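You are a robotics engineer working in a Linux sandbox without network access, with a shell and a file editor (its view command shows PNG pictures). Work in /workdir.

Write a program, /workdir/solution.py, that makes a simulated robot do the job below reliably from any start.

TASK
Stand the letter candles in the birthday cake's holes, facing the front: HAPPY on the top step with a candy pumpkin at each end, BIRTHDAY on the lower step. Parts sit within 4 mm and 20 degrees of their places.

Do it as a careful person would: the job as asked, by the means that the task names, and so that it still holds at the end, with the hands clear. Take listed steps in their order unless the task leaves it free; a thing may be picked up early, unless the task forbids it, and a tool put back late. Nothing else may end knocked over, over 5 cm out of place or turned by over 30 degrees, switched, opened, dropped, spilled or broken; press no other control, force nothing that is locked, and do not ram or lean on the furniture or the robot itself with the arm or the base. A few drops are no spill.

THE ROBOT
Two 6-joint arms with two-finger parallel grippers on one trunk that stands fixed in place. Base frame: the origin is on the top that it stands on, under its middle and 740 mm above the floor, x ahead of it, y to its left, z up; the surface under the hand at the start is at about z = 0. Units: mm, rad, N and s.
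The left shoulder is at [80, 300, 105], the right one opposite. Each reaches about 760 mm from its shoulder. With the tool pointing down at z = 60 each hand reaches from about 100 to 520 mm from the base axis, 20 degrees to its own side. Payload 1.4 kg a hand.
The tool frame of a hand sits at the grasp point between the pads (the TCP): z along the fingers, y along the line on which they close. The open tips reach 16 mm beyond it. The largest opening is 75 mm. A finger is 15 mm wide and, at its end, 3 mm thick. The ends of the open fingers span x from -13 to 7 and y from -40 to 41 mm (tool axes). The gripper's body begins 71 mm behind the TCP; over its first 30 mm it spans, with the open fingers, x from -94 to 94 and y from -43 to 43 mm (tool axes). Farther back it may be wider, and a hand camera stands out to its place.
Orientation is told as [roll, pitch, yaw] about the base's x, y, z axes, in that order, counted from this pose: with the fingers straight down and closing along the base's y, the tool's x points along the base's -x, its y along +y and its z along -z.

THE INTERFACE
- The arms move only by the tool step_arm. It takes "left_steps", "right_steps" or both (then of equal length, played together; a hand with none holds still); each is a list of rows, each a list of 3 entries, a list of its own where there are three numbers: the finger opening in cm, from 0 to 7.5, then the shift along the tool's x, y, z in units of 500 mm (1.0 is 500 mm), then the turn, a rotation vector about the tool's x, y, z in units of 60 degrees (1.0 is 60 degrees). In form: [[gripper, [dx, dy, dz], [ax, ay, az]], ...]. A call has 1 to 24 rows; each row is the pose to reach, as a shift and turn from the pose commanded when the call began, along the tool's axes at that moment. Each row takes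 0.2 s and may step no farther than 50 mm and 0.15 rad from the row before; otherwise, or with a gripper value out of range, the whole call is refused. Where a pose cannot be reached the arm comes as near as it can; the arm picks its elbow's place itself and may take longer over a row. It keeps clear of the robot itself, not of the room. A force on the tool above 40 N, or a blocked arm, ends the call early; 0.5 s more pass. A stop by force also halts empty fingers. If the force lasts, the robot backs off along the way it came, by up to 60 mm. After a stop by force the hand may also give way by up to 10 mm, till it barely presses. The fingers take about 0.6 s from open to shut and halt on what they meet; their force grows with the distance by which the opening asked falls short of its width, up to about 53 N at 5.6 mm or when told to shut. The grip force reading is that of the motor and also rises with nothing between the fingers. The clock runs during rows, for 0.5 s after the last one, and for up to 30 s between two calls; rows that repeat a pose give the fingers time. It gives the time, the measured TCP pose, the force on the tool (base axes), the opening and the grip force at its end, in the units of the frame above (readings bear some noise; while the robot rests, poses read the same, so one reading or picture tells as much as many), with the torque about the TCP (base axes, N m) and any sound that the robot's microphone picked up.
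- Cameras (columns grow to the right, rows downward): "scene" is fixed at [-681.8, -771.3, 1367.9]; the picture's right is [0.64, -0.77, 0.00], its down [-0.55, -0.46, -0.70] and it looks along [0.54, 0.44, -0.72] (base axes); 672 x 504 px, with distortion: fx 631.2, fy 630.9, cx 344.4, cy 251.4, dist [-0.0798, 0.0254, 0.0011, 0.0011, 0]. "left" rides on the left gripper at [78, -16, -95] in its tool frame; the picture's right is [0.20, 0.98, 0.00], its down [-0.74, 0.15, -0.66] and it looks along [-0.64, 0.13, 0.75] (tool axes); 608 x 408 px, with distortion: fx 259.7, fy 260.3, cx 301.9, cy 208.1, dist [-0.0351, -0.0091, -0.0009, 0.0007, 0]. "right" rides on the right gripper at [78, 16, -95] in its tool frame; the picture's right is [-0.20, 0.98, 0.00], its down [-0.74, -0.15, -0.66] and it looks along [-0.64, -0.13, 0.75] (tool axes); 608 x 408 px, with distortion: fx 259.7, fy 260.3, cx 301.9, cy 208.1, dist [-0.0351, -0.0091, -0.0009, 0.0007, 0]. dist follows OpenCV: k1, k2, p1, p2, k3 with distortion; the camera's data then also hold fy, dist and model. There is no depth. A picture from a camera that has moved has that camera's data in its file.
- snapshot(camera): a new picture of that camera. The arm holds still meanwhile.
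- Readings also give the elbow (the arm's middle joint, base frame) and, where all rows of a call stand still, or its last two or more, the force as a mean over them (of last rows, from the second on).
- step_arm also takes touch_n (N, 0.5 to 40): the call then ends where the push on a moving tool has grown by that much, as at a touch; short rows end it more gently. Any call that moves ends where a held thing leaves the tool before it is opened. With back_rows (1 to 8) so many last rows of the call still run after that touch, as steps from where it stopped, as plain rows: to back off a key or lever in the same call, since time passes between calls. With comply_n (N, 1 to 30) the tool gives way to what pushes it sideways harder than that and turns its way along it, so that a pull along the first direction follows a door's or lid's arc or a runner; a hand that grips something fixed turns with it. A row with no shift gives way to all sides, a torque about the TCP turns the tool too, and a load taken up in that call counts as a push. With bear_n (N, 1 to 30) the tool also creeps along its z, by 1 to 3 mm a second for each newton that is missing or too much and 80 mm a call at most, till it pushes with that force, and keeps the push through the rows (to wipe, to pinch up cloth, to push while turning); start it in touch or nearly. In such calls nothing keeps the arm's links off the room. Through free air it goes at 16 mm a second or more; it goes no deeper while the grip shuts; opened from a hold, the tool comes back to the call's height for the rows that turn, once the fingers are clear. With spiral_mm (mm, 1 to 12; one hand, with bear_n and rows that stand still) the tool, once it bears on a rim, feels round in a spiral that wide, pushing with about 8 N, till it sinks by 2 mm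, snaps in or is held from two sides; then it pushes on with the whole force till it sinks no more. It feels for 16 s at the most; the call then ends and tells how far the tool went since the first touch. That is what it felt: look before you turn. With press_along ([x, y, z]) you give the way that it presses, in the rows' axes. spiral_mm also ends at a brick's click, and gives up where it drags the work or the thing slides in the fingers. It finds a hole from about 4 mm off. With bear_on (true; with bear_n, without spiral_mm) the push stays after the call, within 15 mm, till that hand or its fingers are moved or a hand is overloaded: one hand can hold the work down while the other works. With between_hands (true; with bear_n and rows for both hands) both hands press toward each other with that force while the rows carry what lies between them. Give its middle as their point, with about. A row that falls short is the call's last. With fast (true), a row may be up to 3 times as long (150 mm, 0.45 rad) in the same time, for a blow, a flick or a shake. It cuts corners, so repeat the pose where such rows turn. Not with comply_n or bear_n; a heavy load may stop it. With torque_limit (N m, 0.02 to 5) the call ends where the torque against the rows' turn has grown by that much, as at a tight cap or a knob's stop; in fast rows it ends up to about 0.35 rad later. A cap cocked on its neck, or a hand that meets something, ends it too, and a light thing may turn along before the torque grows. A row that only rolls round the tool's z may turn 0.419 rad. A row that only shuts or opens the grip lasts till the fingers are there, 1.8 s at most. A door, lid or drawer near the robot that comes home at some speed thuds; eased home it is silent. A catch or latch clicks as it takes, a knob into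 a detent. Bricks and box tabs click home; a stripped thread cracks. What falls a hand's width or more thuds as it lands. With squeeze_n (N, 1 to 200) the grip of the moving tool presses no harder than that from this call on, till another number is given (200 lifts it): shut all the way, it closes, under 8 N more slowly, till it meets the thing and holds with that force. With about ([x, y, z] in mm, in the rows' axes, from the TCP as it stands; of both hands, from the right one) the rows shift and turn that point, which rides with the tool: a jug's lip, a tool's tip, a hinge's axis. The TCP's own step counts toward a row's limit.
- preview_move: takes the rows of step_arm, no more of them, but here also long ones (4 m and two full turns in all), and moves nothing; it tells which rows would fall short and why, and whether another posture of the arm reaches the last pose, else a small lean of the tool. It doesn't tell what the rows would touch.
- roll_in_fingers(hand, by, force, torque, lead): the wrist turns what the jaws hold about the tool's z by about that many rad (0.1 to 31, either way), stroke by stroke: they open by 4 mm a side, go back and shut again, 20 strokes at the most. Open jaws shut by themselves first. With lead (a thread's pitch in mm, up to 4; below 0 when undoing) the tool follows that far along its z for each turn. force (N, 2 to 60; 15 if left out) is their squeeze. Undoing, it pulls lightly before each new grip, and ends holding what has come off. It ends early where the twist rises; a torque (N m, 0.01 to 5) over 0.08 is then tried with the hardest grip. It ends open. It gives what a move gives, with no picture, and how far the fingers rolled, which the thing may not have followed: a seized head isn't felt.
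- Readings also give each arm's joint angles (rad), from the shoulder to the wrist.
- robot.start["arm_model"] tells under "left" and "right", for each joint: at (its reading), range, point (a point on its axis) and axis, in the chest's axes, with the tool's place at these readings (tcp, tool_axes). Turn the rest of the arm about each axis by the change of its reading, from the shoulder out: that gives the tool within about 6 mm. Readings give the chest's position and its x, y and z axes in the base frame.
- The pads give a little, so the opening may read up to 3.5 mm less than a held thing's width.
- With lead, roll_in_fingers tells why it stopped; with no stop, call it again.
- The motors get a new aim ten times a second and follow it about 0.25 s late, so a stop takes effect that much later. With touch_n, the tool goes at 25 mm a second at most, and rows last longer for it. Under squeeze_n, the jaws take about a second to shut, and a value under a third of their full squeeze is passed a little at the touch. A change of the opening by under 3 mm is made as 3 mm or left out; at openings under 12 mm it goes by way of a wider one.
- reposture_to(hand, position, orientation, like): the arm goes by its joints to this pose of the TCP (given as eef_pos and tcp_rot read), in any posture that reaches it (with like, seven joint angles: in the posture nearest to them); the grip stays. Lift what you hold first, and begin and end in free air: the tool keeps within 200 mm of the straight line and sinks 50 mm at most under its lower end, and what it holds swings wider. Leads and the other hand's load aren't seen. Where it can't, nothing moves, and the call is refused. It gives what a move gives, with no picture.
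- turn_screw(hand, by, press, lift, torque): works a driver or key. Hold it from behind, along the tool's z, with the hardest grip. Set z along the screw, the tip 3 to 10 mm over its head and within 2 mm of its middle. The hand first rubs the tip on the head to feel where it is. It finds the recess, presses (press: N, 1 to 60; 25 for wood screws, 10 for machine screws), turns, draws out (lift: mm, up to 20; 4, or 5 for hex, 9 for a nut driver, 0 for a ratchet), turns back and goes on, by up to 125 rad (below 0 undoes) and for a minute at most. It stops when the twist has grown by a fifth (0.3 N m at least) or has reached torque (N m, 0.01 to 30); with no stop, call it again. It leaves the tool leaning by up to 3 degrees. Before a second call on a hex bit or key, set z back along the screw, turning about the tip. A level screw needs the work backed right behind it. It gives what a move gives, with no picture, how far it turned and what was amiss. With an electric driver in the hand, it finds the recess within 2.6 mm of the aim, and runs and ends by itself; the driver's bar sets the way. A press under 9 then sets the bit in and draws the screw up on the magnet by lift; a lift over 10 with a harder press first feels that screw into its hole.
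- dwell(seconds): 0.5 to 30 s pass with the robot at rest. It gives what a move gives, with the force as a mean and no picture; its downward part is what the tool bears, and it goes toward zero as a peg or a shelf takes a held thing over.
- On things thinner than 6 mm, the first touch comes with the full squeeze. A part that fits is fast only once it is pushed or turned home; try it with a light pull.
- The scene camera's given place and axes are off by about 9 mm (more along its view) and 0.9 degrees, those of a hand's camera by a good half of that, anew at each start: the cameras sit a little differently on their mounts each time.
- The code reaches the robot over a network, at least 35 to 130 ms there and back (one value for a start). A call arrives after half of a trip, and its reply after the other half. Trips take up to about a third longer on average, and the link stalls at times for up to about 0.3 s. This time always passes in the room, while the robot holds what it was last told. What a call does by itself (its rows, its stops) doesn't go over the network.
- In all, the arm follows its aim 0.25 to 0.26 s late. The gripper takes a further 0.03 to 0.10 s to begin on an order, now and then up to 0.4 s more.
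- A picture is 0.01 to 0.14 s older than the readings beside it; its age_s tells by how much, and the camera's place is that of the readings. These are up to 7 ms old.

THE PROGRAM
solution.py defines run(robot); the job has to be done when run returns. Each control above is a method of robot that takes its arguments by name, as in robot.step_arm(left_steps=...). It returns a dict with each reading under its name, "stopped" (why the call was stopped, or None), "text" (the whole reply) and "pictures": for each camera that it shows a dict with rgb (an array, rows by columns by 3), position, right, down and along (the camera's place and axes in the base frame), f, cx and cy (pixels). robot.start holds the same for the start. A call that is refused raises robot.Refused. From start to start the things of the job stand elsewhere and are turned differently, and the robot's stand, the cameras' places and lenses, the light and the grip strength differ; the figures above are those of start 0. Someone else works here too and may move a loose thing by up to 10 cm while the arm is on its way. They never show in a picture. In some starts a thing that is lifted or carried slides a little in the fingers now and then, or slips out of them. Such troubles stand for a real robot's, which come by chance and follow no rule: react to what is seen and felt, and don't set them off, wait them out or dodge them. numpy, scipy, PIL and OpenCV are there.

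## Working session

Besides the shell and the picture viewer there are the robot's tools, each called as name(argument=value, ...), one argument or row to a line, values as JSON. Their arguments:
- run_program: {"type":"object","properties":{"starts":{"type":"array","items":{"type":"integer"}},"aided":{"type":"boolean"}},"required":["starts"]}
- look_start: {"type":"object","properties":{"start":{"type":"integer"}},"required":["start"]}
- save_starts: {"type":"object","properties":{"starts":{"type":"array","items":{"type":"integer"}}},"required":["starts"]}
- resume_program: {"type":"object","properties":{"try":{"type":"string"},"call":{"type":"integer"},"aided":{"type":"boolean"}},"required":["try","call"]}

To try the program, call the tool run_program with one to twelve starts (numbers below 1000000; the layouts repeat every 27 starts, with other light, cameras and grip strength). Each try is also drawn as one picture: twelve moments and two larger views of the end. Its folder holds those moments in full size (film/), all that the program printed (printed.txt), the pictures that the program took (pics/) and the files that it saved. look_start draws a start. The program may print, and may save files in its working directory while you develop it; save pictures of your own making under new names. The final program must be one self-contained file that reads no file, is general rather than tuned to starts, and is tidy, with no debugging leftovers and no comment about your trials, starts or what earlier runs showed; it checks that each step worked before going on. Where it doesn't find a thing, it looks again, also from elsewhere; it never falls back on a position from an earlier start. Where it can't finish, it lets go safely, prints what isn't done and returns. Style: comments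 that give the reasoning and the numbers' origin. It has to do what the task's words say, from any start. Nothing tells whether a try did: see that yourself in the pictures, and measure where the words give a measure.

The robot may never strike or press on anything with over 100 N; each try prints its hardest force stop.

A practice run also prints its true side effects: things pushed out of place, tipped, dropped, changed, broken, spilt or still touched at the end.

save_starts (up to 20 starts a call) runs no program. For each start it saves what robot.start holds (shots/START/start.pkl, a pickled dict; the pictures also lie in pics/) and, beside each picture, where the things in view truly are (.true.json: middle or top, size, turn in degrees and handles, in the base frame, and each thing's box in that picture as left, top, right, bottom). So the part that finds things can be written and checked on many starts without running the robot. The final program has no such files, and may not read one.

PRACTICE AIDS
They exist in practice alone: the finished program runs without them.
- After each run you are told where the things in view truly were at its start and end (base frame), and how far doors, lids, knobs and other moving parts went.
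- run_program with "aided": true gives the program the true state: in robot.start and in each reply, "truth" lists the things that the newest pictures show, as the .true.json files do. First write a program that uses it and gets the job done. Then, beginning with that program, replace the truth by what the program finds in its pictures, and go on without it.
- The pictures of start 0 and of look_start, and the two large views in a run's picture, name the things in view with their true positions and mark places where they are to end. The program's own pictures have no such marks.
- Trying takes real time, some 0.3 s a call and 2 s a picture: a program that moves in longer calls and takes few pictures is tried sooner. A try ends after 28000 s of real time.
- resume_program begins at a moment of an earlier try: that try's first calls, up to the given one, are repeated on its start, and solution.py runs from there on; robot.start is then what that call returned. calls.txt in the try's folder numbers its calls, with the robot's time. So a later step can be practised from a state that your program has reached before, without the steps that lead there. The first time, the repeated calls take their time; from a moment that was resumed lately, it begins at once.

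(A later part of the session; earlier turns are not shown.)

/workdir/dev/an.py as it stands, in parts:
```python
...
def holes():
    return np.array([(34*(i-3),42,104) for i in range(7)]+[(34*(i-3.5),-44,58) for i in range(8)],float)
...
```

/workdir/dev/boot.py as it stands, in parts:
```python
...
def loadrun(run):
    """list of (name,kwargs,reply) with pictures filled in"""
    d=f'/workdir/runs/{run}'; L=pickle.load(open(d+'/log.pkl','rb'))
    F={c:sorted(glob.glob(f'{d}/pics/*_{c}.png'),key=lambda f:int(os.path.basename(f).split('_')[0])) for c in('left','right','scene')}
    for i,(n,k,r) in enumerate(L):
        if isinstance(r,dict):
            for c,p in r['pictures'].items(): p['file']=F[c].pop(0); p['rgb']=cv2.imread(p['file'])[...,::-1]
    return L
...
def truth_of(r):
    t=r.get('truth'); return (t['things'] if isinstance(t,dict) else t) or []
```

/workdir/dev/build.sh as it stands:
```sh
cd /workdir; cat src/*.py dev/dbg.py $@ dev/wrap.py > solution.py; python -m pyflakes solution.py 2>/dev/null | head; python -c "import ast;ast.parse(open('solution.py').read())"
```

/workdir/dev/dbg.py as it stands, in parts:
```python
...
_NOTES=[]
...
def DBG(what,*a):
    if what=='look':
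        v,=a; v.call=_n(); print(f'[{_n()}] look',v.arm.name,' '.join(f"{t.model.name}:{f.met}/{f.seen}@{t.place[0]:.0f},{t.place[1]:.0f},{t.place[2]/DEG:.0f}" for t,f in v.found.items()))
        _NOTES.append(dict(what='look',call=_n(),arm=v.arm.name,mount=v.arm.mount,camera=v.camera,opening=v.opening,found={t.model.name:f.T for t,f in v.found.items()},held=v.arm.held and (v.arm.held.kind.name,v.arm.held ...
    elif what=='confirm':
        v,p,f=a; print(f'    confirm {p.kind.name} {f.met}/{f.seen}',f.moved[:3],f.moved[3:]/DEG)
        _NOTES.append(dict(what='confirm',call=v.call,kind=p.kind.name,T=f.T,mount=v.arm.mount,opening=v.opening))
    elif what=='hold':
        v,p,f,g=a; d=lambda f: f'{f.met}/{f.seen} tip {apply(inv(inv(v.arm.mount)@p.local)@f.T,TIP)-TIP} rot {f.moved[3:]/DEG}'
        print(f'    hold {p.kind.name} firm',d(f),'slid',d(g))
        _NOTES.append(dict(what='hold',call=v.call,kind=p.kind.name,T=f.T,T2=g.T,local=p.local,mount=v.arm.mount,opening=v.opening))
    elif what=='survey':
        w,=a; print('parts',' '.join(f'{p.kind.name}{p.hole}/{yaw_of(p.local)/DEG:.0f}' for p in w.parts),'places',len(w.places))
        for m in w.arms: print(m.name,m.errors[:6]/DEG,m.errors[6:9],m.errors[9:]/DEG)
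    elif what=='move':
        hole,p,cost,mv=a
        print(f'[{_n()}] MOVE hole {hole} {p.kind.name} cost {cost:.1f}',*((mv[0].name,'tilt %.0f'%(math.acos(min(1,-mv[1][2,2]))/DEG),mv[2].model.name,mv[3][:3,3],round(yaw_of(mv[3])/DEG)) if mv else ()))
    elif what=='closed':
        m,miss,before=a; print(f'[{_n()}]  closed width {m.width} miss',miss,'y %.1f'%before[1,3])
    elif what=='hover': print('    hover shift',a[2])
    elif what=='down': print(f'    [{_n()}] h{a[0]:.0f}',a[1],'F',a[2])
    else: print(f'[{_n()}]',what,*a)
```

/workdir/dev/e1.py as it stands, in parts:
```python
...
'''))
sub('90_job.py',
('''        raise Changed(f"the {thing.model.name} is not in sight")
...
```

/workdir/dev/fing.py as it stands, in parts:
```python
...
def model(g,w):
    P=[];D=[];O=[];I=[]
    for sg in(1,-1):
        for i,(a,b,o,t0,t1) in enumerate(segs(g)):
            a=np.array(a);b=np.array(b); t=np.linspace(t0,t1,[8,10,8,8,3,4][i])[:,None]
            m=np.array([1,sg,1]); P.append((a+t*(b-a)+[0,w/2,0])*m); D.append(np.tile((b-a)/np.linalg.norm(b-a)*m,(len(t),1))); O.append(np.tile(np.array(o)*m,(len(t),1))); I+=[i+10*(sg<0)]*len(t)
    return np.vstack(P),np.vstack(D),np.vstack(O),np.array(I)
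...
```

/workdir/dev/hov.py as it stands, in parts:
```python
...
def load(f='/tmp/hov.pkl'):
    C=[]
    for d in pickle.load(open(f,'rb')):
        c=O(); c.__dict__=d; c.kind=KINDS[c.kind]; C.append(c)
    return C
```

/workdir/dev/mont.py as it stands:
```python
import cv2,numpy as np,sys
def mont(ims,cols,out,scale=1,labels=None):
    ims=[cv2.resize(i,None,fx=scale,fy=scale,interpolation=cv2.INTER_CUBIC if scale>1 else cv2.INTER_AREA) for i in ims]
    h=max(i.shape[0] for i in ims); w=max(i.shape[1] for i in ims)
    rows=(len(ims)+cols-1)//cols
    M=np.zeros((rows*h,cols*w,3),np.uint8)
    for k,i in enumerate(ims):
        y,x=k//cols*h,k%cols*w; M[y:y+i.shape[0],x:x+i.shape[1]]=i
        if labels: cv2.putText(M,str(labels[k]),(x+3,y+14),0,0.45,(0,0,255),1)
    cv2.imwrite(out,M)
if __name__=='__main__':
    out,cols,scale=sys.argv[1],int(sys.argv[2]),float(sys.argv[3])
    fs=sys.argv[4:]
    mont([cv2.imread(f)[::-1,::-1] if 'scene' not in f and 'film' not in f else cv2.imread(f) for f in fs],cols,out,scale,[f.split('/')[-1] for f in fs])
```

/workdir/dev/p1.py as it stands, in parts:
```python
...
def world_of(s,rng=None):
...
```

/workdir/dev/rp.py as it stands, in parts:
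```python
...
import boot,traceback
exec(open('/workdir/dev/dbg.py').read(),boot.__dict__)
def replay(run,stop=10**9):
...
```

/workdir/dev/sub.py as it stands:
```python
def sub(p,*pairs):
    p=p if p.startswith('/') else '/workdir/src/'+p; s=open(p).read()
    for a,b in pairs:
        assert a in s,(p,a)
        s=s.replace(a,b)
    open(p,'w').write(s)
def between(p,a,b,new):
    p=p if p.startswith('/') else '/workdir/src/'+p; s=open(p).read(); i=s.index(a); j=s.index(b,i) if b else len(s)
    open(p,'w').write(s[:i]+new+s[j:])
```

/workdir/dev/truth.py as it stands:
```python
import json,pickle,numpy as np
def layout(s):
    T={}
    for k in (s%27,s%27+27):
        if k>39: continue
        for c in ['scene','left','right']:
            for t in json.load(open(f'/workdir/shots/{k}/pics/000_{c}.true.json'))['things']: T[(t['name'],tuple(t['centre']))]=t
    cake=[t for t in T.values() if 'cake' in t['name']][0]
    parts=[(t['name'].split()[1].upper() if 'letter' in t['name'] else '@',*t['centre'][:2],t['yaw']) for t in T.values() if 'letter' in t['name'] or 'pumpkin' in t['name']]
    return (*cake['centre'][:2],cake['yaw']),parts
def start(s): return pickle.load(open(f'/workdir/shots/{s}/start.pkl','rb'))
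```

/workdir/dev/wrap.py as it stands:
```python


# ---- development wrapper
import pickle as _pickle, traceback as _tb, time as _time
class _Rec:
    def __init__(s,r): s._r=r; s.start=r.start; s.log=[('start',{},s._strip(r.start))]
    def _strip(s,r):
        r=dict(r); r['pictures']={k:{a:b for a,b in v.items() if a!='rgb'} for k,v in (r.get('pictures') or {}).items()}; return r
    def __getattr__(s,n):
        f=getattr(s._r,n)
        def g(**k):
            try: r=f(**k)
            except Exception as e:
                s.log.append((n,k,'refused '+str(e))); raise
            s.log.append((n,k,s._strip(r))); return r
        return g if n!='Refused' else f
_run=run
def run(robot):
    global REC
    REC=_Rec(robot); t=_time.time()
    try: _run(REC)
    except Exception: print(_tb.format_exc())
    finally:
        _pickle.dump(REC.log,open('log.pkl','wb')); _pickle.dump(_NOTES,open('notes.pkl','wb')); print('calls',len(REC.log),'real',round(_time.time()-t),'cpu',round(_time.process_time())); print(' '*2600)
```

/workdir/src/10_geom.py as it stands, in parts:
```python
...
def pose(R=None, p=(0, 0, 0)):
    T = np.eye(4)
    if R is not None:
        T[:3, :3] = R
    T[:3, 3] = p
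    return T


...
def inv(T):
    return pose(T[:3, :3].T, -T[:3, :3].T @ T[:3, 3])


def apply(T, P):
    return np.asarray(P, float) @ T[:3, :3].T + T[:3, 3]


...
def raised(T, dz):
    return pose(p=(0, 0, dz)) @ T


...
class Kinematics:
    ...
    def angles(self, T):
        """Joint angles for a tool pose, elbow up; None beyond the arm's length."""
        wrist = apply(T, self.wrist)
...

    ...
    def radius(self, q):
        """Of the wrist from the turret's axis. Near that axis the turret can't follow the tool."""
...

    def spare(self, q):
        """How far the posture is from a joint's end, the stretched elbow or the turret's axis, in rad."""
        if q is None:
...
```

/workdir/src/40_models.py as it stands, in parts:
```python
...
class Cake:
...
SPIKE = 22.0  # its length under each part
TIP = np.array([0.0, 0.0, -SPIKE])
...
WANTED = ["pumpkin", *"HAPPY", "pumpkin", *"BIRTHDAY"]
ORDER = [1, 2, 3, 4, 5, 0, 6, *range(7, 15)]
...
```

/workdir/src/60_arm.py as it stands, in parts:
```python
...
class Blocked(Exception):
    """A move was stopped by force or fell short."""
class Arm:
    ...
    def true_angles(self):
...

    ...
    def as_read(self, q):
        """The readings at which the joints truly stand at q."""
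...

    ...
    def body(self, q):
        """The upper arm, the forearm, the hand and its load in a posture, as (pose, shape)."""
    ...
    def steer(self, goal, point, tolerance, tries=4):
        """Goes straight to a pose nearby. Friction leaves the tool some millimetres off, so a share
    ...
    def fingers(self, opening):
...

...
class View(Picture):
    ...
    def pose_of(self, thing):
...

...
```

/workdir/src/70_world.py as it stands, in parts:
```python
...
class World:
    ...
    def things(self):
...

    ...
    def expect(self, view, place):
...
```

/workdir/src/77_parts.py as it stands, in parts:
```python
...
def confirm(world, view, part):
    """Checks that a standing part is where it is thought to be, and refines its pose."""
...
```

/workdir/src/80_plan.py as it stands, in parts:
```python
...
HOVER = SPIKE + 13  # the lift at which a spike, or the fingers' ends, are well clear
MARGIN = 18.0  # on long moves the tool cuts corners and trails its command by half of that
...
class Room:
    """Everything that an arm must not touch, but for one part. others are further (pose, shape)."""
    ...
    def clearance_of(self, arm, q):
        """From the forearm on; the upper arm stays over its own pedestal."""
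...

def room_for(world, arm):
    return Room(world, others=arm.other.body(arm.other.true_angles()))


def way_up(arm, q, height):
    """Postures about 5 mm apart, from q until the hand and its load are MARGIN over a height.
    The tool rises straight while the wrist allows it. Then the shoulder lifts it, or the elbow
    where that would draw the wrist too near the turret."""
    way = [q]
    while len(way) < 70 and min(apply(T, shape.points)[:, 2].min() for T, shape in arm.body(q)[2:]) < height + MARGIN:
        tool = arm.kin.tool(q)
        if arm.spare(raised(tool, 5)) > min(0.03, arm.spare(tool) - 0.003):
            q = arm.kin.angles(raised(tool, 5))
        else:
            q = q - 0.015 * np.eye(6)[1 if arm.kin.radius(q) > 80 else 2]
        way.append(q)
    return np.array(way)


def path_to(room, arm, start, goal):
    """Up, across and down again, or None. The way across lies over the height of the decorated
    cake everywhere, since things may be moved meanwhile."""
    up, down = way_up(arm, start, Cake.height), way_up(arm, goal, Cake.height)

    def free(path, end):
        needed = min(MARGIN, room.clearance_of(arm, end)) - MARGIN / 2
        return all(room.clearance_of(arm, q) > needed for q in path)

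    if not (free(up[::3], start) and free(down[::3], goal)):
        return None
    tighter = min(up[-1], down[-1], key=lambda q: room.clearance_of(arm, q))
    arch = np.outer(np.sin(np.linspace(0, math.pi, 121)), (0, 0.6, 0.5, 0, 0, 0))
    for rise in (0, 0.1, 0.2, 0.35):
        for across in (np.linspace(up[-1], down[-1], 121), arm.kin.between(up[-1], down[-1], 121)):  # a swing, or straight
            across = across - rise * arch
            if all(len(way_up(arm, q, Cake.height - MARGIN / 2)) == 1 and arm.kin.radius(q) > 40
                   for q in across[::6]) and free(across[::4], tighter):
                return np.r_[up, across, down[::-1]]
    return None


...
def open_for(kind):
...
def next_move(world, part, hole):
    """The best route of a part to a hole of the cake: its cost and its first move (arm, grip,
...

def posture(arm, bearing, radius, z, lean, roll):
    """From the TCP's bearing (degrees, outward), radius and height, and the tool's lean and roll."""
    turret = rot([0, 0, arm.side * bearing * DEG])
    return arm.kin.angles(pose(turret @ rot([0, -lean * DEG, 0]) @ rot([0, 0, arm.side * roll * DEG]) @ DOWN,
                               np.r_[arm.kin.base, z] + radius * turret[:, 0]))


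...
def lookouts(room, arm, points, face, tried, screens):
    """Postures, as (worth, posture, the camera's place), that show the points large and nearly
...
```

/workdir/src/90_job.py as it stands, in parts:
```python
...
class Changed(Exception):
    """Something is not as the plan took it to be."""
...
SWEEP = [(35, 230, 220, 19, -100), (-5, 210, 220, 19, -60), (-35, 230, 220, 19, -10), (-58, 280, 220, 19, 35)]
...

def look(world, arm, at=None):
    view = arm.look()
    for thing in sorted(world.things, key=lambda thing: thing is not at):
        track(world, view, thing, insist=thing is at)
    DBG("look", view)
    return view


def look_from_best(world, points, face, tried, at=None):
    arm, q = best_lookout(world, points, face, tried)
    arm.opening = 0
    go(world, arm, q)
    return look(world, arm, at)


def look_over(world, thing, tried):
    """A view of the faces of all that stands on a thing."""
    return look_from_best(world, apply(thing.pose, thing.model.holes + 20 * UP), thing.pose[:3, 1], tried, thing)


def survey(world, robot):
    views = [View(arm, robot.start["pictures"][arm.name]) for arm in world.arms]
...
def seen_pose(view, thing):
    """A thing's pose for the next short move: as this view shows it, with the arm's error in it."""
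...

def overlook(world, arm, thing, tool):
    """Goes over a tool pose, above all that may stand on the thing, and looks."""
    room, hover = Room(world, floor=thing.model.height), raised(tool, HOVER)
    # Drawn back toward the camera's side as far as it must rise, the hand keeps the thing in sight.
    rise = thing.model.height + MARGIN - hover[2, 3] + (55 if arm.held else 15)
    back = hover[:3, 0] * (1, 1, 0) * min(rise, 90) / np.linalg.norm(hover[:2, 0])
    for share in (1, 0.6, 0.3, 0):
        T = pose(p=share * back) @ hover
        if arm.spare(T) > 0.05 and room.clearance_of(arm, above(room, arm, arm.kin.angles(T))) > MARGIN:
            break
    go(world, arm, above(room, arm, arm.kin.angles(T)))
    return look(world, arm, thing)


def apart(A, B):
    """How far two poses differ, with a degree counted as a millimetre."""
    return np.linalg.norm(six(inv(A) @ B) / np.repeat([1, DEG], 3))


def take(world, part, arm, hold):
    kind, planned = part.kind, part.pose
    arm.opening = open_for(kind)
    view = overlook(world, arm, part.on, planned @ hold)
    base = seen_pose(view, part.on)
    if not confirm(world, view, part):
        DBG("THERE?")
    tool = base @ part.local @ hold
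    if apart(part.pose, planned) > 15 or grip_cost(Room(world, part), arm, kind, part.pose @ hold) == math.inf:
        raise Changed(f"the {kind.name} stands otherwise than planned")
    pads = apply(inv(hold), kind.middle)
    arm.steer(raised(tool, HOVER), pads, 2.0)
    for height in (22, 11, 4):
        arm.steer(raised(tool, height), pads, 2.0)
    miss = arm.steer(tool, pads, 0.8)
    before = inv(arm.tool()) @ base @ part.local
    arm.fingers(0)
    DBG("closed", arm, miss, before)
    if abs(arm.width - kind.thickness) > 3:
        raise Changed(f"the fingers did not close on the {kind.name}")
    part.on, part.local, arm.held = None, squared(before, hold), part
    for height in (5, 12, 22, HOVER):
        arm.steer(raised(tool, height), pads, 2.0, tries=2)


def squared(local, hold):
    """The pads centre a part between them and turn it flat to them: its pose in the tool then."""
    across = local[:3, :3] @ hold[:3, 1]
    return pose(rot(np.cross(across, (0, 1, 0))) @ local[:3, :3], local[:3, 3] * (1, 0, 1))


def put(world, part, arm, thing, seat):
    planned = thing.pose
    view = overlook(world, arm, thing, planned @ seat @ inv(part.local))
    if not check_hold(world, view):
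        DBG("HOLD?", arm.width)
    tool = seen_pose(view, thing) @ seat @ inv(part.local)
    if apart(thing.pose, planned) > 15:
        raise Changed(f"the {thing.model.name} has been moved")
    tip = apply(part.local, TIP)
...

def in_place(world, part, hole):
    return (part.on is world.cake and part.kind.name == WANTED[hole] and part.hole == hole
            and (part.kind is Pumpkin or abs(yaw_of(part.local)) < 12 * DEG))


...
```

```bash
cd /workdir/dev; export OMP_NUM_THREADS=1; python - <<'E'
from sub import *
sub('80_plan.py',('''def way_up(arm, q, height):''','''def lowest(arm, q):
    return min(apply(T, shape.points)[:, 2].min() for T, shape in arm.body(q)[2:])


def way_up(arm, q, height):'''),
('''min(apply(T, shape.points)[:, 2].min() for T, shape in arm.body(q)[2:]) < height + MARGIN:''','''lowest(arm, q) < height + MARGIN:'''),
('''            if all(len(way_up(arm, q, Cake.height - MARGIN / 2)) == 1 and arm.kin.radius(q) > 40
                   for q in across[::6]) and free(across[::4], tighter):''','''            if all(lowest(arm, q) > Cake.height + MARGIN / 2 and arm.kin.radius(q) > 40 for q in across[::4]) \\
                    and free(across[::4], tighter):'''),
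('''def path_to(room, arm, start, goal):''','''def stages(arm, tool, height):
    """Tool poses on the way up from one to over a height, closer together at the low end."""
    way = way_up(arm, arm.kin.angles(tool), height)
    return [arm.kin.tool(way[k]) for k in np.unique(np.minimum([1, 2, 4, 7, 11, 16, 22, 30, 70], len(way) - 1))]


def path_to(world, arm, goal):'''),
('''    up, down = way_up(arm, start, Cake.height), way_up''','''    room, start = Room(world, others=arm.other.body(arm.other.true_angles())), arm.true_angles()
    up, down = way_up(arm, start, Cake.height), way_up'''),
('''def room_for(world, arm):
    return Room(world, others=arm.other.body(arm.other.true_angles()))


''',''))
between('90_job.py','def posture(arm','def look(world','''def travel(world, arm, q):
    """Goes to a posture if there is a free way."""
    path = path_to(world, arm, q)
    if path is not None:
        arm.follow(path)
    return path is not None


def park(world, arm):
    q = posture(arm, *SWEEP[0])
    return np.abs(arm.true_angles() - q).max() < 0.2 or travel(world, arm, q)


def go(world, arm, q):
    """Goes to a posture with the other arm out of the way."""
    if not park(world, arm.other):
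        park(world, arm)
        park(world, arm.other)
    if not (travel(world, arm, q) or park(world, arm) and travel(world, arm, q)):
        raise Blocked(f"the {arm.name} arm finds no free way")


''')
between('90_job.py','def look_from_best','def look_over','''def look_from_best(world, points, face, tried, at=None):
    room, screens = Room(world), [(thing.pose, thing.model.shape) for thing in world.things]
    options = []
    for arm in world.arms:
        arm.opening = 0
        options += [(*option, arm) for option in itertools.islice(lookouts(room, arm, points, face, tried, screens), 1)]
    _, q, eye, arm = max(options, key=lambda option: option[0])
    tried.append(eye)
    go(world, arm, q)
    return look(world, arm, at)


''')
between('90_job.py','def overlook','def apart','''def overlook(world, arm, thing, tool):
    """Goes over a tool pose, above all that may stand on the thing, and looks."""
    top = stages(arm, tool, thing.model.height)[-1]
    # Drawn back toward the camera's side as far as it has risen, the hand keeps the thing in sight.
    back = tool[:3, 0] * (1, 1, 0) * min(top[2, 3] - tool[2, 3], 90) / np.linalg.norm(tool[:2, 0])
    room = Room(world)
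    for share in (1, 0.6, 0.3, 0):
        T = pose(p=share * back) @ raised(tool, HOVER)
        if arm.spare(T) > 0.05 or share == 0:
            q = way_up(arm, arm.kin.angles(T), thing.model.height)[-1]
            if room.clearance_of(arm, q) > MARGIN - 1:
                break
    go(world, arm, q)
    return look(world, arm, thing)


''')
between('90_job.py','    arm.steer(raised(tool, HOVER), pads','def squared','''    for T in stages(arm, tool, part.on.model.height)[::-1]:
        arm.steer(T, pads, 2.0, tries=2)
    miss = arm.steer(tool, pads, 0.8)
    arm.fingers(0)
    local = inv(arm.tool()) @ base @ part.local
    DBG("closed", arm, miss, local)
    if abs(arm.width - kind.thickness) > 3:
        raise Changed(f"the fingers did not close on the {kind.name}")
    height = part.on.model.height
    part.on, part.local, arm.held = None, squared(local, hold), part
    for T in stages(arm, tool, height):
        arm.steer(T, pads, 2.0, tries=2)


''')
between('90_job.py','def put(','def in_place','''def watch(world, arm, thing, seat, tried):
    """Brings the other hand's camera to where it sees the held part's face and spike over a seat."""
    watcher, tool = arm.other, thing.pose @ seat @ inv(arm.held.local)
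    watcher.opening = 0
    hover = raised(tool, SPIKE)
    postures = [arm.true_angles()] + [arm.kin.angles(T) for T in (tool, stages(arm, tool, thing.model.height)[-1])]
    room = Room(world, others=[solid for q in postures for solid in arm.body(q)])
    screens = [(other.pose, other.model.shape) for other in world.things] + arm.body(arm.kin.angles(hover))[:3]
    screens += [(part.pose, part.kind.bulk) for part in world.parts if part.on]
    points = apply(hover @ arm.held.local, [(0, 0, -21), (0, 0, -17), (0, 0, -10), (-11, 0, 2), (11, 0, 2)])
    for _, q, eye in itertools.islice(lookouts(room, watcher, points, tool[:3, 1], tried, screens), 12):
        if travel(world, watcher, q):
            tried.append(eye)
            DBG("watch", np.linalg.norm(eye - points[0]), eye)
            if thing in look(world, watcher, thing).found:
                return
    raise Blocked(f"the {watcher.name} hand finds no place to watch from")


def put(world, part, arm, thing, seat):
    planned = thing.pose
    view = overlook(world, arm, thing, planned @ seat @ inv(part.local))
    if apart(thing.pose, planned) > 15:
        raise Changed(f"the {thing.model.name} has been moved")
    watch(world, arm, thing, seat, [])
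    tool = seen_pose(view, thing) @ seat @ inv(part.local)
    tip = apply(part.local, TIP)
    depth = SPIKE - thing.model.seat
    for T in stages(arm, raised(tool, depth + 12), thing.model.height)[::-1][:-2]:
        arm.steer(T, tip, 2.0, tries=2)
    for gap in (12, 5, -2):
        miss = arm.steer(raised(tool, depth + gap), tip, 1.0)
        DBG("down", gap, miss, arm.force)
        own, side = look(world, arm, thing), look(world, arm.other, thing)
        DBG("pair", world, own, side, part, thing, seat)
        tool = seen_pose(own, thing) @ seat @ inv(part.local)
    for height in (9, 5, 2):
        miss = arm.steer(raised(tool, height), tip, 2, tries=1)
    arm.fingers(open_for(part.kind))
    part.on, part.local, arm.held = thing, seat, None
    for T in stages(arm, tool, thing.model.height)[1:]:
        arm.steer(T, tip, 3.0, tries=1)
    view = look(world, arm.other, thing)
    if not confirm(world, view, part):
        DBG("STANDS?")


''')
sub('/workdir/dev/dbg.py',('''    elif what=='hover':''','''    elif what=='pair':
        w,own,side,p,th,seat=a
        def vs(v): return dict(call=v.call,arm=v.arm.name,mount=v.arm.mount,camera=v.camera,opening=v.opening,cast=v.cast,other=[T for T,_ in v.other_arm],expect=w.expect(v,th.place),fit=(v.found[th].T,v.found[th].spread) if th in v.found else None,poses=[v.pose_of(t) for t in w.things])
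        _NOTES.append(dict(what='pair',call=own.call,own=vs(own),side=vs(side),kind=p.kind.name,local=p.local,seat=seat,thing=w.things.index(th),places=[t.place.copy() for t in w.things],parts=[(q.kind.name,w.things.index(q.on),q.local) for q in w.parts if q.on]))
    elif what=='hover':'''))
E
cat > p3.py <<'E'
from p1 import *
import boot
# offline: the whole job with perfect arms, checking that ways and watch places exist
class Fake:
    pass
def sim(s,rng):
    w=world_of(s,rng); o=''; t0=time.time()
    for a in w.arms:
        a.q=posture(a,*SWEEP[0]); a.opening=0
        a.true_angles=lambda a=a:a.q
        def follow(path,a=a):
            a.q=path[-1]; a.minspare=min(getattr(a,'minspare',9),min(a.kin.spare(a.as_read(q)) for q in path))
        a.follow=follow
    class V: found={t:1 for t in w.things}
    boot.look=lambda *a,**k:V
    log=[]
    boot.DBG=lambda what,*a: log.append(a[0]) if what=='watch' else None
    done=[]
    for hole in ORDER:
        cand=[(next_move(w,p,hole),p) for p in w.parts if p.kind.name==WANTED[hole] and p not in done]
        (cost,mv),p=min(cand,key=lambda c:c[0][0]); o+=' '+WANTED[hole][0]+':'
        for k in range(5):
            if not np.isfinite(cost): o+='XXXX'; p.on=w.cake; p.local=pose(p=Cake.holes[hole]); break
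            arm,G,th,seat=mv
            try:
                arm.opening=open_for(p.kind); overlook(w,arm,p.on,p.pose@G)
                h=p.on.model.height; T=p.pose@G; p.on=None; p.local=inv(G); arm.held=p; arm.opening=0
                arm.q=arm.kin.angles(stages(arm,T,h)[-1])
                T=th.pose@seat@G; overlook(w,arm,th,T)
                watch(w,arm,th,seat,[]); o+=f'{arm.name[0].upper()}{log[-1]:.0f}'
            except Blocked as e: o+=f'<{e}>'
            arm.held=None; p.on=th; p.local=seat; arm.opening=open_for(p.kind); arm.q=arm.kin.angles(stages(arm,th.pose@seat@G,th.model.height)[-1])
            if in_place(w,p,hole): break
            cost,mv=next_move(w,p,hole)
        done.append(p)
    print(s,int(layout(s)[0][2]),o,'spare',[round(a.minspare,2) for a in w.arms],round(time.time()-t0),flush=True)
if __name__=='__main__':
    rng=np.random.default_rng(int(sys.argv[1])) if int(sys.argv[1]) else None
    for s in map(int,sys.argv[2:]): sim(s,rng)
E
(timeout 500 python p3.py 1 10 12 4 > /tmp/a.txt 2>&1 &  timeout 500 python p3.py 1 6 3 7 > /tmp/b.txt 2>&1; wait); cat /tmp/a.txt /tmp/b.txt
```

```text
10 -90  H:R202 A:L227 P:L211 P:R196 Y:R211 p:L205 p:R207 B:L279 I:R250L252 R:L240 T:R285 H:R264 D:L331 A:L257R273 Y:L297 spare [np.float64(0.02), np.float64(0.03)] 65
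12 -90  H:R233 A:L238 P:L299 P:R282 Y:R282 p:L333 p:R318 B:L387 I:R278L266 R:L269 T:R370 H:R317 D:L394 A:L309R310 Y:L316 spare [np.float64(0.03), np.float64(0.03)] 76
4 90  H:R209 A:L229 P:R203 P:L276R209 Y:R274 p:R235 p:L271 B:L261 I:R346 R:L289 T:R318 H:R321 D:L328 A:L328 Y:L266 spare [np.float64(0.03), np.float64(0.03)] 40
6 -88  H:R224 A:L178 P:L215R215 P:R285R191 Y:R261 p:L208 p:R243 B:L216 I:R260L237 R:L225 T:R224 H:R204 D:L234 A:L399R204 Y:L399R241 spare [np.float64(0.03), np.float64(0.03)] 70
3 -23  H:R198L207 A:L203 P:L190 P:R218L210 Y:L213 p:L221 p:R313L178 B:L247 I:R294 R:L239 T:R303 H:R290 D:L234 A:L226 Y:R285 spare [np.float64(0.03), np.float64(0.03)] 55
7 179  H:R239 A:L200 P:R184 P:L249R212 Y:R191 p:R230 p:L244 B:L344 I:R225 R:L319 T:R243 H:R235 D:L318 A:L318 Y:L284 spare [np.float64(0.03), np.float64(0.03)] 43
```

```bash
cd /workdir; sh dev/build.sh
```

```text
(no output)
```

run_program(
  starts=[30,34,31,39,37,28],
  aided=true,
)

```text
start 30: the program ran to its end; ended at 1332 s after 926 calls; force stops 0; side effects: none; picture: runs/015_start30/film.png
truly, at the start (base frame, mm): birthday cake middle [333.0, 19.0, 52.0], turned -23.0 degrees; candy pumpkin middle [419.0, 317.0, 31.0], turned -78.0 degrees; letter h candle middle [322.0, -290.0, 37.0], turned -79.0 degrees; letter a candle middle [331.0, 422.0, 37.0], turned -82.0 degrees; letter p candle middle [416.0, -314.0, 37.0], turned -74.0 degrees; letter p candle middle [344.0, 255.0, 37.0], turned -75.0 degrees; letter y candle middle [377.0, -209.0, 37.0], turned -63.0 degrees; candy pumpkin middle [361.0, -395.0, 31.0], turned -79.0 degrees; letter b candle middle [339.0, 311.0, 37.0], turned -82.0 degrees; letter i candle middle [436.0, -367.0, 37.0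], turned -74.0 degrees; letter r candle middle [415.0, 373.0, 37.0], turned -75.0 degrees; letter t candle middle [302.0, -237.0, 37.0], turned -63.0 degrees; letter h candle middle [397.0, -262.0, 37.0], turned -79.0 degrees; letter d candle middle [335.0, 367.0, 37.0], turned -82.0 degrees; letter a candle middle [424.0, 261.0, 37.0], turned -89.0 degrees; letter y candle middle [410.0, 429.0, 37.0], turned -75.0 degrees
truly, at the end (base frame, mm): birthday cake middle [334.0, 19.0, 52.0], turned -23.0 degrees; candy pumpkin middle [255.0, 97.0, 111.0], turned -15.0 degrees; letter h candle middle [331.0, -27.0, 71.0], turned -23.0 degrees; letter a candle middle [318.0, 70.0, 117.0], turned -23.0 degrees; letter p candle middle [379.0, 45.0, 117.0], turned -23.0 degrees; letter p candle middle [348.0, 57.0, 117.0], turned -22.0 degrees; letter y candle middle [426.0, -67.0, 71.0], turned -23.0 degrees; candy pumpkin middle [444.0, 18.0, 111.0], turned 14.0 degrees; letter b candle middle [205.0, 24.0, 71.0], turned -23.0 degrees; letter i candle middle [239.0, 12.0, 71.0], turned -19.0 degrees; letter r candle middle [269.0, -2.0, 71.0], turned -23.0 degrees; letter t candle middle [302.0, -15.0, 71.0], turned -22.0 degrees; letter h candle middle [286.0, 84.0, 117.0], turned -23.0 degrees; letter d candle middle [363.0, -41.0, 71.0], turned -23.0 degrees; letter a candle middle [394.0, -54.0, 71.0], turned -23.0 degrees; letter y candle middle [412.0, 32.0, 117.0], turned -23.0 degrees

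start 34: the program ran to its end; ended at 1157 s after 826 calls; force stops 0; side effects: none; picture: runs/015_start34/film.png
truly, at the start (base frame, mm): birthday cake middle [343.0, -14.0, 52.0], turned 179.0 degrees; candy pumpkin middle [441.0, 284.0, 31.0], turned -83.0 degrees; letter h candle middle [327.0, -300.0, 37.0], turned -118.0 degrees; letter a candle middle [360.0, 396.0, 37.0], turned -87.0 degrees; letter p candle middle [384.0, -379.0, 37.0], turned -113.0 degrees; letter p candle middle [361.0, 228.0, 37.0], turned -80.0 degrees; letter y candle middle [421.0, -274.0, 37.0], turned -102.0 degrees; candy pumpkin middle [290.0, -406.0, 31.0], turned -118.0 degrees; letter b candle middle [361.0, 284.0, 37.0], turned -87.0 degrees; letter i candle middle [366.0, -432.0, 37.0], turned -113.0 degrees; letter r candle middle [441.0, 340.0, 37.0], turned -80.0 degrees; letter t candle middle [345.0, -247.0, 37.0], turned -102.0 degrees; letter h candle middle [402.0, -326.0, 37.0], turned -118.0 degrees; letter d candle middle [361.0, 340.0, 37.0], turned -87.0 degrees; letter a candle middle [441.0, 228.0, 37.0], turned -94.0 degrees; letter y candle middle [440.0, 396.0, 37.0], turned -80.0 degrees
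truly, at the end (base frame, mm): birthday cake middle [343.0, -14.0, 52.0], turned 179.0 degrees; candy pumpkin middle [241.0, -53.0, 111.0], turned -99.0 degrees; letter h candle middle [325.0, 29.0, 71.0], turned 179.0 degrees; letter a candle middle [258.0, 32.0, 71.0], turned 179.0 degrees; letter p candle middle [344.0, -56.0, 117.0], turned 179.0 degrees; letter p candle middle [310.0, -55.0, 117.0], turned 179.0 degrees; letter y candle middle [274.0, -57.0, 117.0], turned 180.0 degrees; candy pumpkin middle [445.0, -57.0, 111.0], turned -71.0 degrees; letter b candle middle [464.0, 28.0, 71.0], turned 179.0 degrees; letter i candle middle [428.0, 27.0, 71.0], turned -180.0 degrees; letter r candle middle [396.0, 29.0, 71.0], turned 179.0 degrees; letter t candle middle [359.0, 29.0, 71.0], turned 179.0 degrees; letter h candle middle [411.0, -57.0, 117.0], turned 179.0 degrees; letter d candle middle [294.0, 31.0, 71.0], turned 179.0 degrees; letter a candle middle [378.0, -56.0, 117.0], turned 179.0 degrees; letter y candle middle [226.0, 31.0, 71.0], turned 180.0 degrees

start 31: the program ran to its end; ended at 1257 s after 867 calls; force stops 0; side effects: none; picture: runs/015_start31/film.png
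truly, at the start (base frame, mm): birthday cake middle [327.0, 21.0, 52.0], turned 90.0 degrees; candy pumpkin middle [425.0, 349.0, 31.0], turned -66.0 degrees; letter h candle middle [351.0, -273.0, 37.0], turned -107.0 degrees; letter a candle middle [316.0, 433.0, 37.0], turned -70.0 degrees; letter p candle middle [422.0, -340.0, 37.0], turned -102.0 degrees; letter p candle middle [365.0, 272.0, 37.0], turned -63.0 degrees; letter y candle middle [438.0, -230.0, 37.0], turned -91.0 degrees; candy pumpkin middle [334.0, -384.0, 31.0], turned -107.0 degrees; letter b candle middle [349.0, 326.0, 37.0], turned -70.0 degrees; letter i candle middle [414.0, -396.0, 37.0], turned -102.0 degrees; letter r candle middle [409.0, 403.0, 37.0], turned -63.0 degrees; letter t candle middle [359.0, -218.0, 37.0], turned -91.0 degrees; letter h candle middle [430.0, -285.0, 37.0], turned -107.0 degrees; letter d candle middle [332.0, 380.0, 37.0], turned -70.0 degrees; letter a candle middle [441.0, 295.0, 37.0], turned -77.0 degrees; letter y candle middle [393.0, 456.0, 37.0], turned -63.0 degrees
truly, at the end (base frame, mm): birthday cake middle [327.0, 21.0, 52.0], turned 90.0 degrees; candy pumpkin middle [284.0, -82.0, 111.0], turned 172.0 degrees; letter h candle middle [371.0, 37.0, 71.0], turned 90.0 degrees; letter a candle middle [371.0, 108.0, 71.0], turned 90.0 degrees; letter p candle middle [286.0, 20.0, 117.0], turned 91.0 degrees; letter p candle middle [286.0, 54.0, 117.0], turned 92.0 degrees; letter y candle middle [438.0, -230.0, 37.0], turned -91.0 degrees; candy pumpkin middle [286.0, 124.0, 111.0], turned 49.0 degrees; letter b candle middle [372.0, -99.0, 71.0], turned 91.0 degrees; letter i candle middle [370.0, -65.0, 71.0], turned 89.0 degrees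; letter r candle middle [371.0, -31.0, 71.0], turned 90.0 degrees; letter t candle middle [373.0, 5.0, 71.0], turned 90.0 degrees; letter h candle middle [283.0, -47.0, 117.0], turned 89.0 degrees; letter d candle middle [371.0, 71.0, 71.0], turned 91.0 degrees; letter a candle middle [283.0, -13.0, 117.0], turned 90.0 degrees; letter y candle middle [284.0, 91.0, 117.0], turned 91.0 degrees

start 39: the program ran to its end; ended at 460 s after 324 calls; force stops 0; side effects: none; picture: runs/015_start39/film.png
truly, at the start (base frame, mm): birthday cake middle [178.0, 25.0, 52.0], turned -90.0 degrees; candy pumpkin middle [255.0, 350.0, 31.0], turned -77.0 degrees; letter h candle middle [189.0, -284.0, 37.0], turned -82.0 degrees; letter a candle middle [163.0, 452.0, 37.0], turned -81.0 degrees; letter p candle middle [281.0, -314.0, 37.0], turned -77.0 degrees; letter p candle middle [182.0, 285.0, 37.0], turned -74.0 degrees; candy pumpkin middle [221.0, -391.0, 31.0], turned -82.0 degrees; letter b candle middle [176.0, 341.0, 37.0], turned -81.0 degrees; letter i candle middle [297.0, -368.0, 37.0], turned -77.0 degrees; letter r candle middle [249.0, 405.0, 37.0], turned -74.0 degrees; letter t candle middle [173.0, -230.0, 37.0], turned -66.0 degrees; letter h candle middle [265.0, -261.0, 37.0], turned -82.0 degrees; letter d candle middle [169.0, 397.0, 37.0], turned -81.0 degrees; letter a candle middle [261.0, 294.0, 37.0], turned -88.0 degrees; letter y candle middle [243.0, 461.0, 37.0], turned -74.0 degrees; candle block middle [212.0, 373.0, 14.0], turned -84.0 degrees
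truly, at the end (base frame, mm): birthday cake middle [178.0, 25.0, 52.0], turned -90.0 degrees; candy pumpkin middle [220.0, 128.0, 111.0], turned -82.0 degrees; letter h candle middle [189.0, -284.0, 37.0], turned -82.0 degrees; letter a candle middle [163.0, 452.0, 37.0], turned -81.0 degrees; letter p candle middle [220.0, -7.0, 117.0], turned -90.0 degrees; letter p candle middle [220.0, 27.0, 117.0], turned -90.0 degrees; letter y candle middle [221.0, -43.0, 117.0], turned -90.0 degrees; candy pumpkin middle [221.0, -391.0, 31.0], turned -82.0 degrees; letter b candle middle [176.0, 341.0, 37.0], turned -81.0 degrees; letter i candle middle [297.0, -368.0, 37.0], turned -77.0 degrees; letter r candle middle [249.0, 405.0, 37.0], turned -74.0 degrees; letter t candle middle [173.0, -230.0, 37.0], turned -66.0 degrees; letter h candle middle [219.0, 94.0, 117.0], turned -90.0 degrees; letter d candle middle [170.0, 397.0, 37.0], turned -81.0 degrees; letter a candle middle [219.0, 61.0, 117.0], turned -90.0 degrees; letter y candle middle [243.0, 461.0, 37.0], turned -74.0 degrees

start 37: the program ran to its end; ended at 864 s after 602 calls; force stops 0; side effects: candle h is still touched; picture: runs/015_start37/film.png
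truly, at the start (base frame, mm): birthday cake middle [284.0, 31.0, 52.0], turned -90.0 degrees; candy pumpkin middle [298.0, 310.0, 31.0], turned -87.0 degrees; letter h candle middle [226.0, -286.0, 37.0], turned -82.0 degrees; letter a candle middle [225.0, 427.0, 37.0], turned -91.0 degrees; letter p candle middle [319.0, -316.0, 37.0], turned -77.0 degrees; letter p candle middle [214.0, 260.0, 37.0], turned -84.0 degrees; candy pumpkin middle [259.0, -393.0, 31.0], turned -82.0 degrees; letter b candle middle [218.0, 315.0, 37.0], turned -91.0 degrees; letter i candle middle [336.0, -369.0, 37.0], turned -77.0 degrees; letter r candle middle [302.0, 366.0, 37.0], turned -84.0 degrees; letter h candle middle [303.0, -262.0, 37.0], turned -82.0 degrees; letter d candle middle [222.0, 371.0, 37.0], turned -91.0 degrees; letter a candle middle [294.0, 254.0, 37.0], turned -98.0 degrees; letter y candle middle [305.0, 422.0, 37.0], turned -84.0 degrees; topper block middle [273.0, -301.0, 14.0], turned -73.0 degrees; candle block middle [260.0, 341.0, 14.0], turned -94.0 degrees
truly, at the end (base frame, mm): birthday cake middle [284.0, 31.0, 52.0], turned -90.0 degrees; candy pumpkin middle [325.0, 134.0, 111.0], turned -72.0 degrees; letter h candle middle [236.0, 2.0, 201.0], turned -89.0 degrees; letter a candle middle [225.0, 427.0, 37.0], turned -91.0 degrees; letter p candle middle [325.0, -1.0, 117.0], turned -89.0 degrees; letter p candle middle [325.0, 33.0, 117.0], turned -86.0 degrees; letter y candle middle [286.0, -209.0, 37.0], turned -66.0 degrees; candy pumpkin middle [325.0, -72.0, 111.0], turned 35.0 degrees; letter b candle middle [239.0, 152.0, 71.0], turned -89.0 degrees; letter i candle middle [239.0, 116.0, 71.0], turned -90.0 degrees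; letter r candle middle [239.0, 83.0, 71.0], turned -89.0 degrees; letter t candle middle [239.0, 48.0, 71.0], turned -89.0 degrees; letter h candle middle [324.0, 99.0, 117.0], turned -90.0 degrees; letter d candle middle [222.0, 371.0, 37.0], turned -91.0 degrees; letter a candle middle [327.0, 64.0, 117.0], turned -88.0 degrees; letter y candle middle [327.0, -35.0, 117.0], turned -91.0 degrees

start 28: the program ran to its end; ended at 506 s after 342 calls; force stops 1, the hardest at 40 N; side effects: none; picture: runs/015_start28/film.png
truly, at the start (base frame, mm): birthday cake middle [380.0, 25.0, 52.0], turned -86.0 degrees; candy pumpkin middle [403.0, 349.0, 30.0], turned 42.0 degrees; letter h candle middle [352.0, -284.0, 37.0], turned -93.0 degrees; letter a candle middle [313.0, 444.0, 37.0], turned -74.0 degrees; letter p candle middle [438.0, -331.0, 37.0], turned -88.0 degrees; letter p candle middle [350.0, 280.0, 37.0], turned -67.0 degrees; letter y candle middle [426.0, -220.0, 37.0], turned -77.0 degrees; candy pumpkin middle [364.0, -395.0, 31.0], turned -93.0 degrees; letter b candle middle [338.0, 335.0, 37.0], turned -74.0 degrees; letter i candle middle [444.0, -387.0, 37.0], turned -88.0 degrees; letter r candle middle [404.0, 407.0, 37.0], turned -67.0 degrees; letter t candle middle [347.0, -228.0, 37.0], turned -77.0 degrees; letter h candle middle [432.0, -276.0, 37.0], turned -93.0 degrees; letter d candle middle [326.0, 389.0, 37.0], turned -74.0 degrees; letter a candle middle [428.0, 298.0, 37.0], turned -81.0 degrees; letter y candle middle [391.0, 462.0, 37.0], turned -67.0 degrees
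truly, at the end (base frame, mm): birthday cake middle [380.0, 25.0, 52.0], turned -86.0 degrees; candy pumpkin middle [386.0, 344.0, 30.0], turned 42.0 degrees; letter h candle middle [353.0, -284.0, 37.0], turned -93.0 degrees; letter a candle middle [314.0, 442.0, 37.0], turned -74.0 degrees; letter p candle middle [424.0, -4.0, 117.0], turned -87.0 degrees; letter p candle middle [422.0, 30.0, 117.0], turned -84.0 degrees; letter y candle middle [426.0, -39.0, 117.0], turned -86.0 degrees; candy pumpkin middle [364.0, -395.0, 31.0], turned -93.0 degrees; letter b candle middle [339.0, 333.0, 37.0], turned -74.0 degrees; letter i candle middle [444.0, -387.0, 37.0], turned -88.0 degrees; letter r candle middle [404.0, 406.0, 37.0], turned -67.0 degrees; letter t candle middle [347.0, -228.0, 37.0], turned -77.0 degrees; letter h candle middle [417.0, 96.0, 117.0], turned -87.0 degrees; letter d candle middle [326.0, 388.0, 37.0], turned -74.0 degrees; letter a candle middle [420.0, 61.0, 117.0], turned -87.0 degrees; letter y candle middle [392.0, 460.0, 37.0], turned -67.0 degrees
```

```bash
cd /workdir; for s in 31 39 37 28; do echo "=== $s"; grep -v '^ *$' runs/015_start$s/printed.txt | grep -v '^  File\|^    [~^]' | tail -n 14 | cut -c1-170; done; grep -h "parts\|not done" runs/015_start*/printed.txt | cut -c1-200; python dev/an.py 015_start30 015_start34 015_start31 015_start39 015_start37 015_start28 | grep '!\|=='
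```

```text
=== 31
    [843] h12 [ 0.4 -0.2 -0.5] F [ 6.1 -2.3  1.3]
[844] look left cake:28/28@325,23,90
[845] look right cake:48/67@325,23,90
    [846] h5 [-0.6  0.7 -0.6] F [ 7.3 -2.5  1.8]
[847] look left cake:29/29@325,23,90
[848] look right 
    [852] h-2 [-1.1  0.4 -0.6] F [ 2.7 -0.7  1.8]
[853] look left cake:28/28@325,23,90
[854] look right cake:48/66@325,23,90
[865] look right 
    confirm A 76/81 [1.9 0.1 1.2] [-0.7  1.8  3.3]
[865] MOVE hole 14 Y cost inf right tilt 0 cake [119. -44.  62.] 0
not done 14
calls 868 real 1865 cpu 154
=== 39
[314] MOVE hole 6 pumpkin cost 17.1 right tilt 20 cake [102.  42. 108.] 0
[317] look right block:60/71@260,-294,109
    confirm pumpkin 29/43 [ 1.1 -0.6  1.4] [ 0.  -0.2 -0. ]
Traceback (most recent call last):
<run_path>.Blocked: the right arm was stopped: out of reach
calls 325 real 715 cpu 86
=== 37
[598] look right cake:53/55@275,29,-90 block:37/50@250,339,86
[599] watch 259.4371436812706 [ 68.  135.8 222.3]
[600] look left cake:116/128@275,29,-90 block:137/140@251,339,86
Traceback (most recent call last):
<run_path>.Blocked: the right arm was stopped: out of reach
calls 603 real 1233 cpu 119
=== 28
[335] look left block:59/59@365,376,103 cake:45/52@379,30,-85
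    confirm pumpkin 4/43 [ 7.1 -2.8  0.2] [ 0.1  0.  -0. ]
[335] THERE?
Traceback (most recent call last):
<run_path>.Blocked: the left arm was stopped: stopped in row 2 (left hand): the force on the tool passed its limit at 40 N (the readings are from after the stop); the com
calls 343 real 1001 cpu 77
parts A0/174 pumpkinNone/105 R2/-164 Y3/-164 P4/-170 B5/-178 D6/-177 A7/-180 I0/173 P1/175 H2/173 Y3/-168 pumpkin4/60 H6/172 T7/-173 places 3
parts I0/173 P1/173 H2/177 Y3/-168 pumpkin4/45 H6/177 T7/-168 A0/164 pumpkin1/90 RNone/-178 Y3/-169 P4/-171 B5/179 D6/178 A7/-173 places 3
parts A0/171 pumpkin1/105 R2/-164 Y3/-163 P4/-171 B5/-178 D6/-175 A7/-179 I0/173 P1/170 H2/172 Y3/-173 pumpkin4/60 H6/168 T7/-171 places 3
not done 14
parts A0/171 pumpkin1/105 R2/-160 Y3/-167 P4/-171 B5/-176 D6/-177 A7/-179 I0/176 P1/171 H2/171 Y3/-174 pumpkin4/60 H6/169 T7/-172 places 3
parts A0/170 pumpkin1/90 R2/-178 Y3/-170 P4/-170 B5/-179 D6/180 A7/-178 I0/172 P1/177 H2/174 Y3/-170 pumpkin4/45 H6/171 T7/-176 places 3
parts A0/173 pumpkin1/120 R2/-170 Y3/-170 P4/-171 B5/180 D6/-178 A7/-176 I0/175 P1/178 H2/174 Y3/-168 pumpkin4/60 H6/171 T7/-177 places 3
== 015_start30
== 015_start34
      ! 511 birthday cak (343.0, -14.0, 52.0, 179.0)->(343.0, -14.0, 51.0, 179.0)
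      ! 512 birthday cak (343.0, -14.0, 51.0, 179.0)->(343.0, -14.0, 52.0, 179.0)
== 015_start31
== 015_start39
== 015_start37
      ! 411 birthday cak (284.0, 31.0, 52.0, -90.0)->(284.0, 31.0, 51.0, -90.0)
      ! 412 birthday cak (284.0, 31.0, 51.0, -90.0)->(284.0, 31.0, 50.0, -90.0)
      ! 413 birthday cak (284.0, 31.0, 50.0, -90.0)->(284.0, 31.0, 52.0, -90.0)
== 015_start28
      ! 341 stopped in row 2 (left hand): the force on the tool passed its limit at 40 N (the readings are from 
```

```bash
cd /workdir/dev; export OMP_NUM_THREADS=1; python - <<'E'
from boot import *
for s in (39,37):
    L=pickle.load(open(f'/workdir/runs/015_start{s}/log.pkl','rb'))
    for i,(n,k,r) in enumerate(L):
        if isinstance(r,dict) and 'out of reach' in r.get('text',''): print(i,n,[len(v) for v in k.values()],[l for l in r['text'].split('\n') if 'reach' in l or 'right_joint' in l or 'right_eef' in l], L[i-1][2]['right_joint angles'])
L=loadrun('015_start28')
print([t for t in truth_of(L[335][2]) if 'pump' in t['name']])
print([t for t in truth_of(L[0][2]) if 'pump' in t['name']])
ims=[]
for i,(n,k,r) in enumerate(L):
    if n=='snapshot' and (i==335 or i<30):
        for t in truth_of(r):
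            if 'pump' in t['name'] and t['centre'][1]>0:
                print(i,t.get('box'),end=';')
ims=[L[335][2]['pictures']['left']['rgb'][::-1,::-1,::-1], L[0][2]['pictures']['left']['rgb'][::-1,::-1,::-1]]
mont([np.ascontiguousarray(i) for i in ims],2,'/workdir/view/a.png',1.5)
E
```

```text
323 step_arm [2] ['right_eef_pos: [218.6, -377.4, 62.8]', 'right_joint angles: [-0.483, -0.396, 0.0, 2.374, 0.948, 1.489, -0.195]', "right hand out of reach, approached as far as the arm can: row 1 (row 1: the arm would meet the robot's body; short by 8.0 mm and 0.0 rad)"] [-0.485, -0.398, 0.0, 2.368, 0.953, 1.489, -0.195]Traceback (most recent call last):
  File "<stdin>", line 5, in <module>
KeyError: 'right_joint angles'
```

```bash
cd /workdir/dev; export OMP_NUM_THREADS=1; python - <<'E'
from boot import *
for s in (39,37):
    L=pickle.load(open(f'/workdir/runs/015_start{s}/log.pkl','rb'))
    for i,(n,k,r) in enumerate(L):
        if isinstance(r,dict) and 'out of reach' in r.get('text',''): print(i,n,[len(v) for v in k.values()],[l for l in r['text'].split('\n') if 'reach' in l or '_joint' in l or '_eef' in l or 'tcp_rot' in l or 'elbow' in l])
L=loadrun('015_start28')
print([t for t in truth_of(L[335][2]) if 'pump' in t['name']])
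print([t for t in truth_of(L[0][2]) if 'pump' in t['name']])
ims=[L[335][2]['pictures']['left']['rgb'][::-1,::-1,::-1], L[0][2]['pictures']['left']['rgb'][::-1,::-1,::-1]]
mont([np.ascontiguousarray(i) for i in ims],2,'/workdir/view/a.png',1.5)
E
```

```text
323 step_arm [2] ['left_eef_pos: [258.2, 425.3, 223.1]', 'left_tcp_rot: [0.313, 0.112, -1.257]', 'left_joint angles: [-0.295, -0.387, 0.0, 1.806, 1.41, 1.682, -1.588]', 'left_elbow: [-16.1, 277.2, 348.9]', 'right_eef_pos: [218.6, -377.4, 62.8]', 'right_tcp_rot: [0.038, -0.229, -0.284]', 'right_joint angles: [-0.483, -0.396, 0.0, 2.374, 0.948, 1.489, -0.195]', 'right_elbow: [-13.2, -261.9, 348.8]', "right hand out of reach, approached as far as the arm can: row 1 (row 1: the arm would meet the robot's body; short by 8.0 mm and 0.0 rad)"]
601 step_arm [9] ['left_eef_pos: [161.4, 138.6, 133.3]', 'left_tcp_rot: [-0.091, -0.097, 0.089]', 'left_joint angles: [0.846, -0.342, 0.0, 2.065, 1.288, 1.595, 0.929]', 'left_elbow: [15.1, 350.9, 354.1]', 'right_eef_pos: [231.6, 7.3, 227.3]', 'right_tcp_rot: [-0.002, -0.499, 1.573]', 'right_joint angles: [0.998, 0.122, 0.0, 1.306, 1.285, 1.309, -0.517]', 'right_elbow: [88.0, -256.1, 367.1]', 'right hand out of reach, approached as far as the arm can: row 8 (row 8: the arm would meet the other arm; short by 9.0 mm and 0.0 rad)']
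[{'name': 'candy pumpkin', 'centre': [385.0, 345.0, 30.0], 'size': [26.0, 26.0, 49.0], 'yaw': 42.0, 'tilt': 1, 'foot_top_z': [5.0, 55.0]}, {'name': 'candy pumpkin', 'centre': [364.0, -395.0, 31.0], 'size': [26.0, 26.0, 49.0], 'yaw': -93.0, 'tilt': 0, 'foot_top_z': [6.0, 55.0]}]
[{'name': 'candy pumpkin', 'centre': [403.0, 349.0, 30.0], 'size': [26.0, 26.0, 49.0], 'yaw': 42.0, 'tilt': 1, 'foot_top_z': [5.0, 55.0]}, {'name': 'candy pumpkin', 'centre': [364.0, -395.0, 31.0], 'size': [26.0, 26.0, 49.0], 'yaw': -93.0, 'tilt': 0, 'foot_top_z': [6.0, 55.0]}]
```

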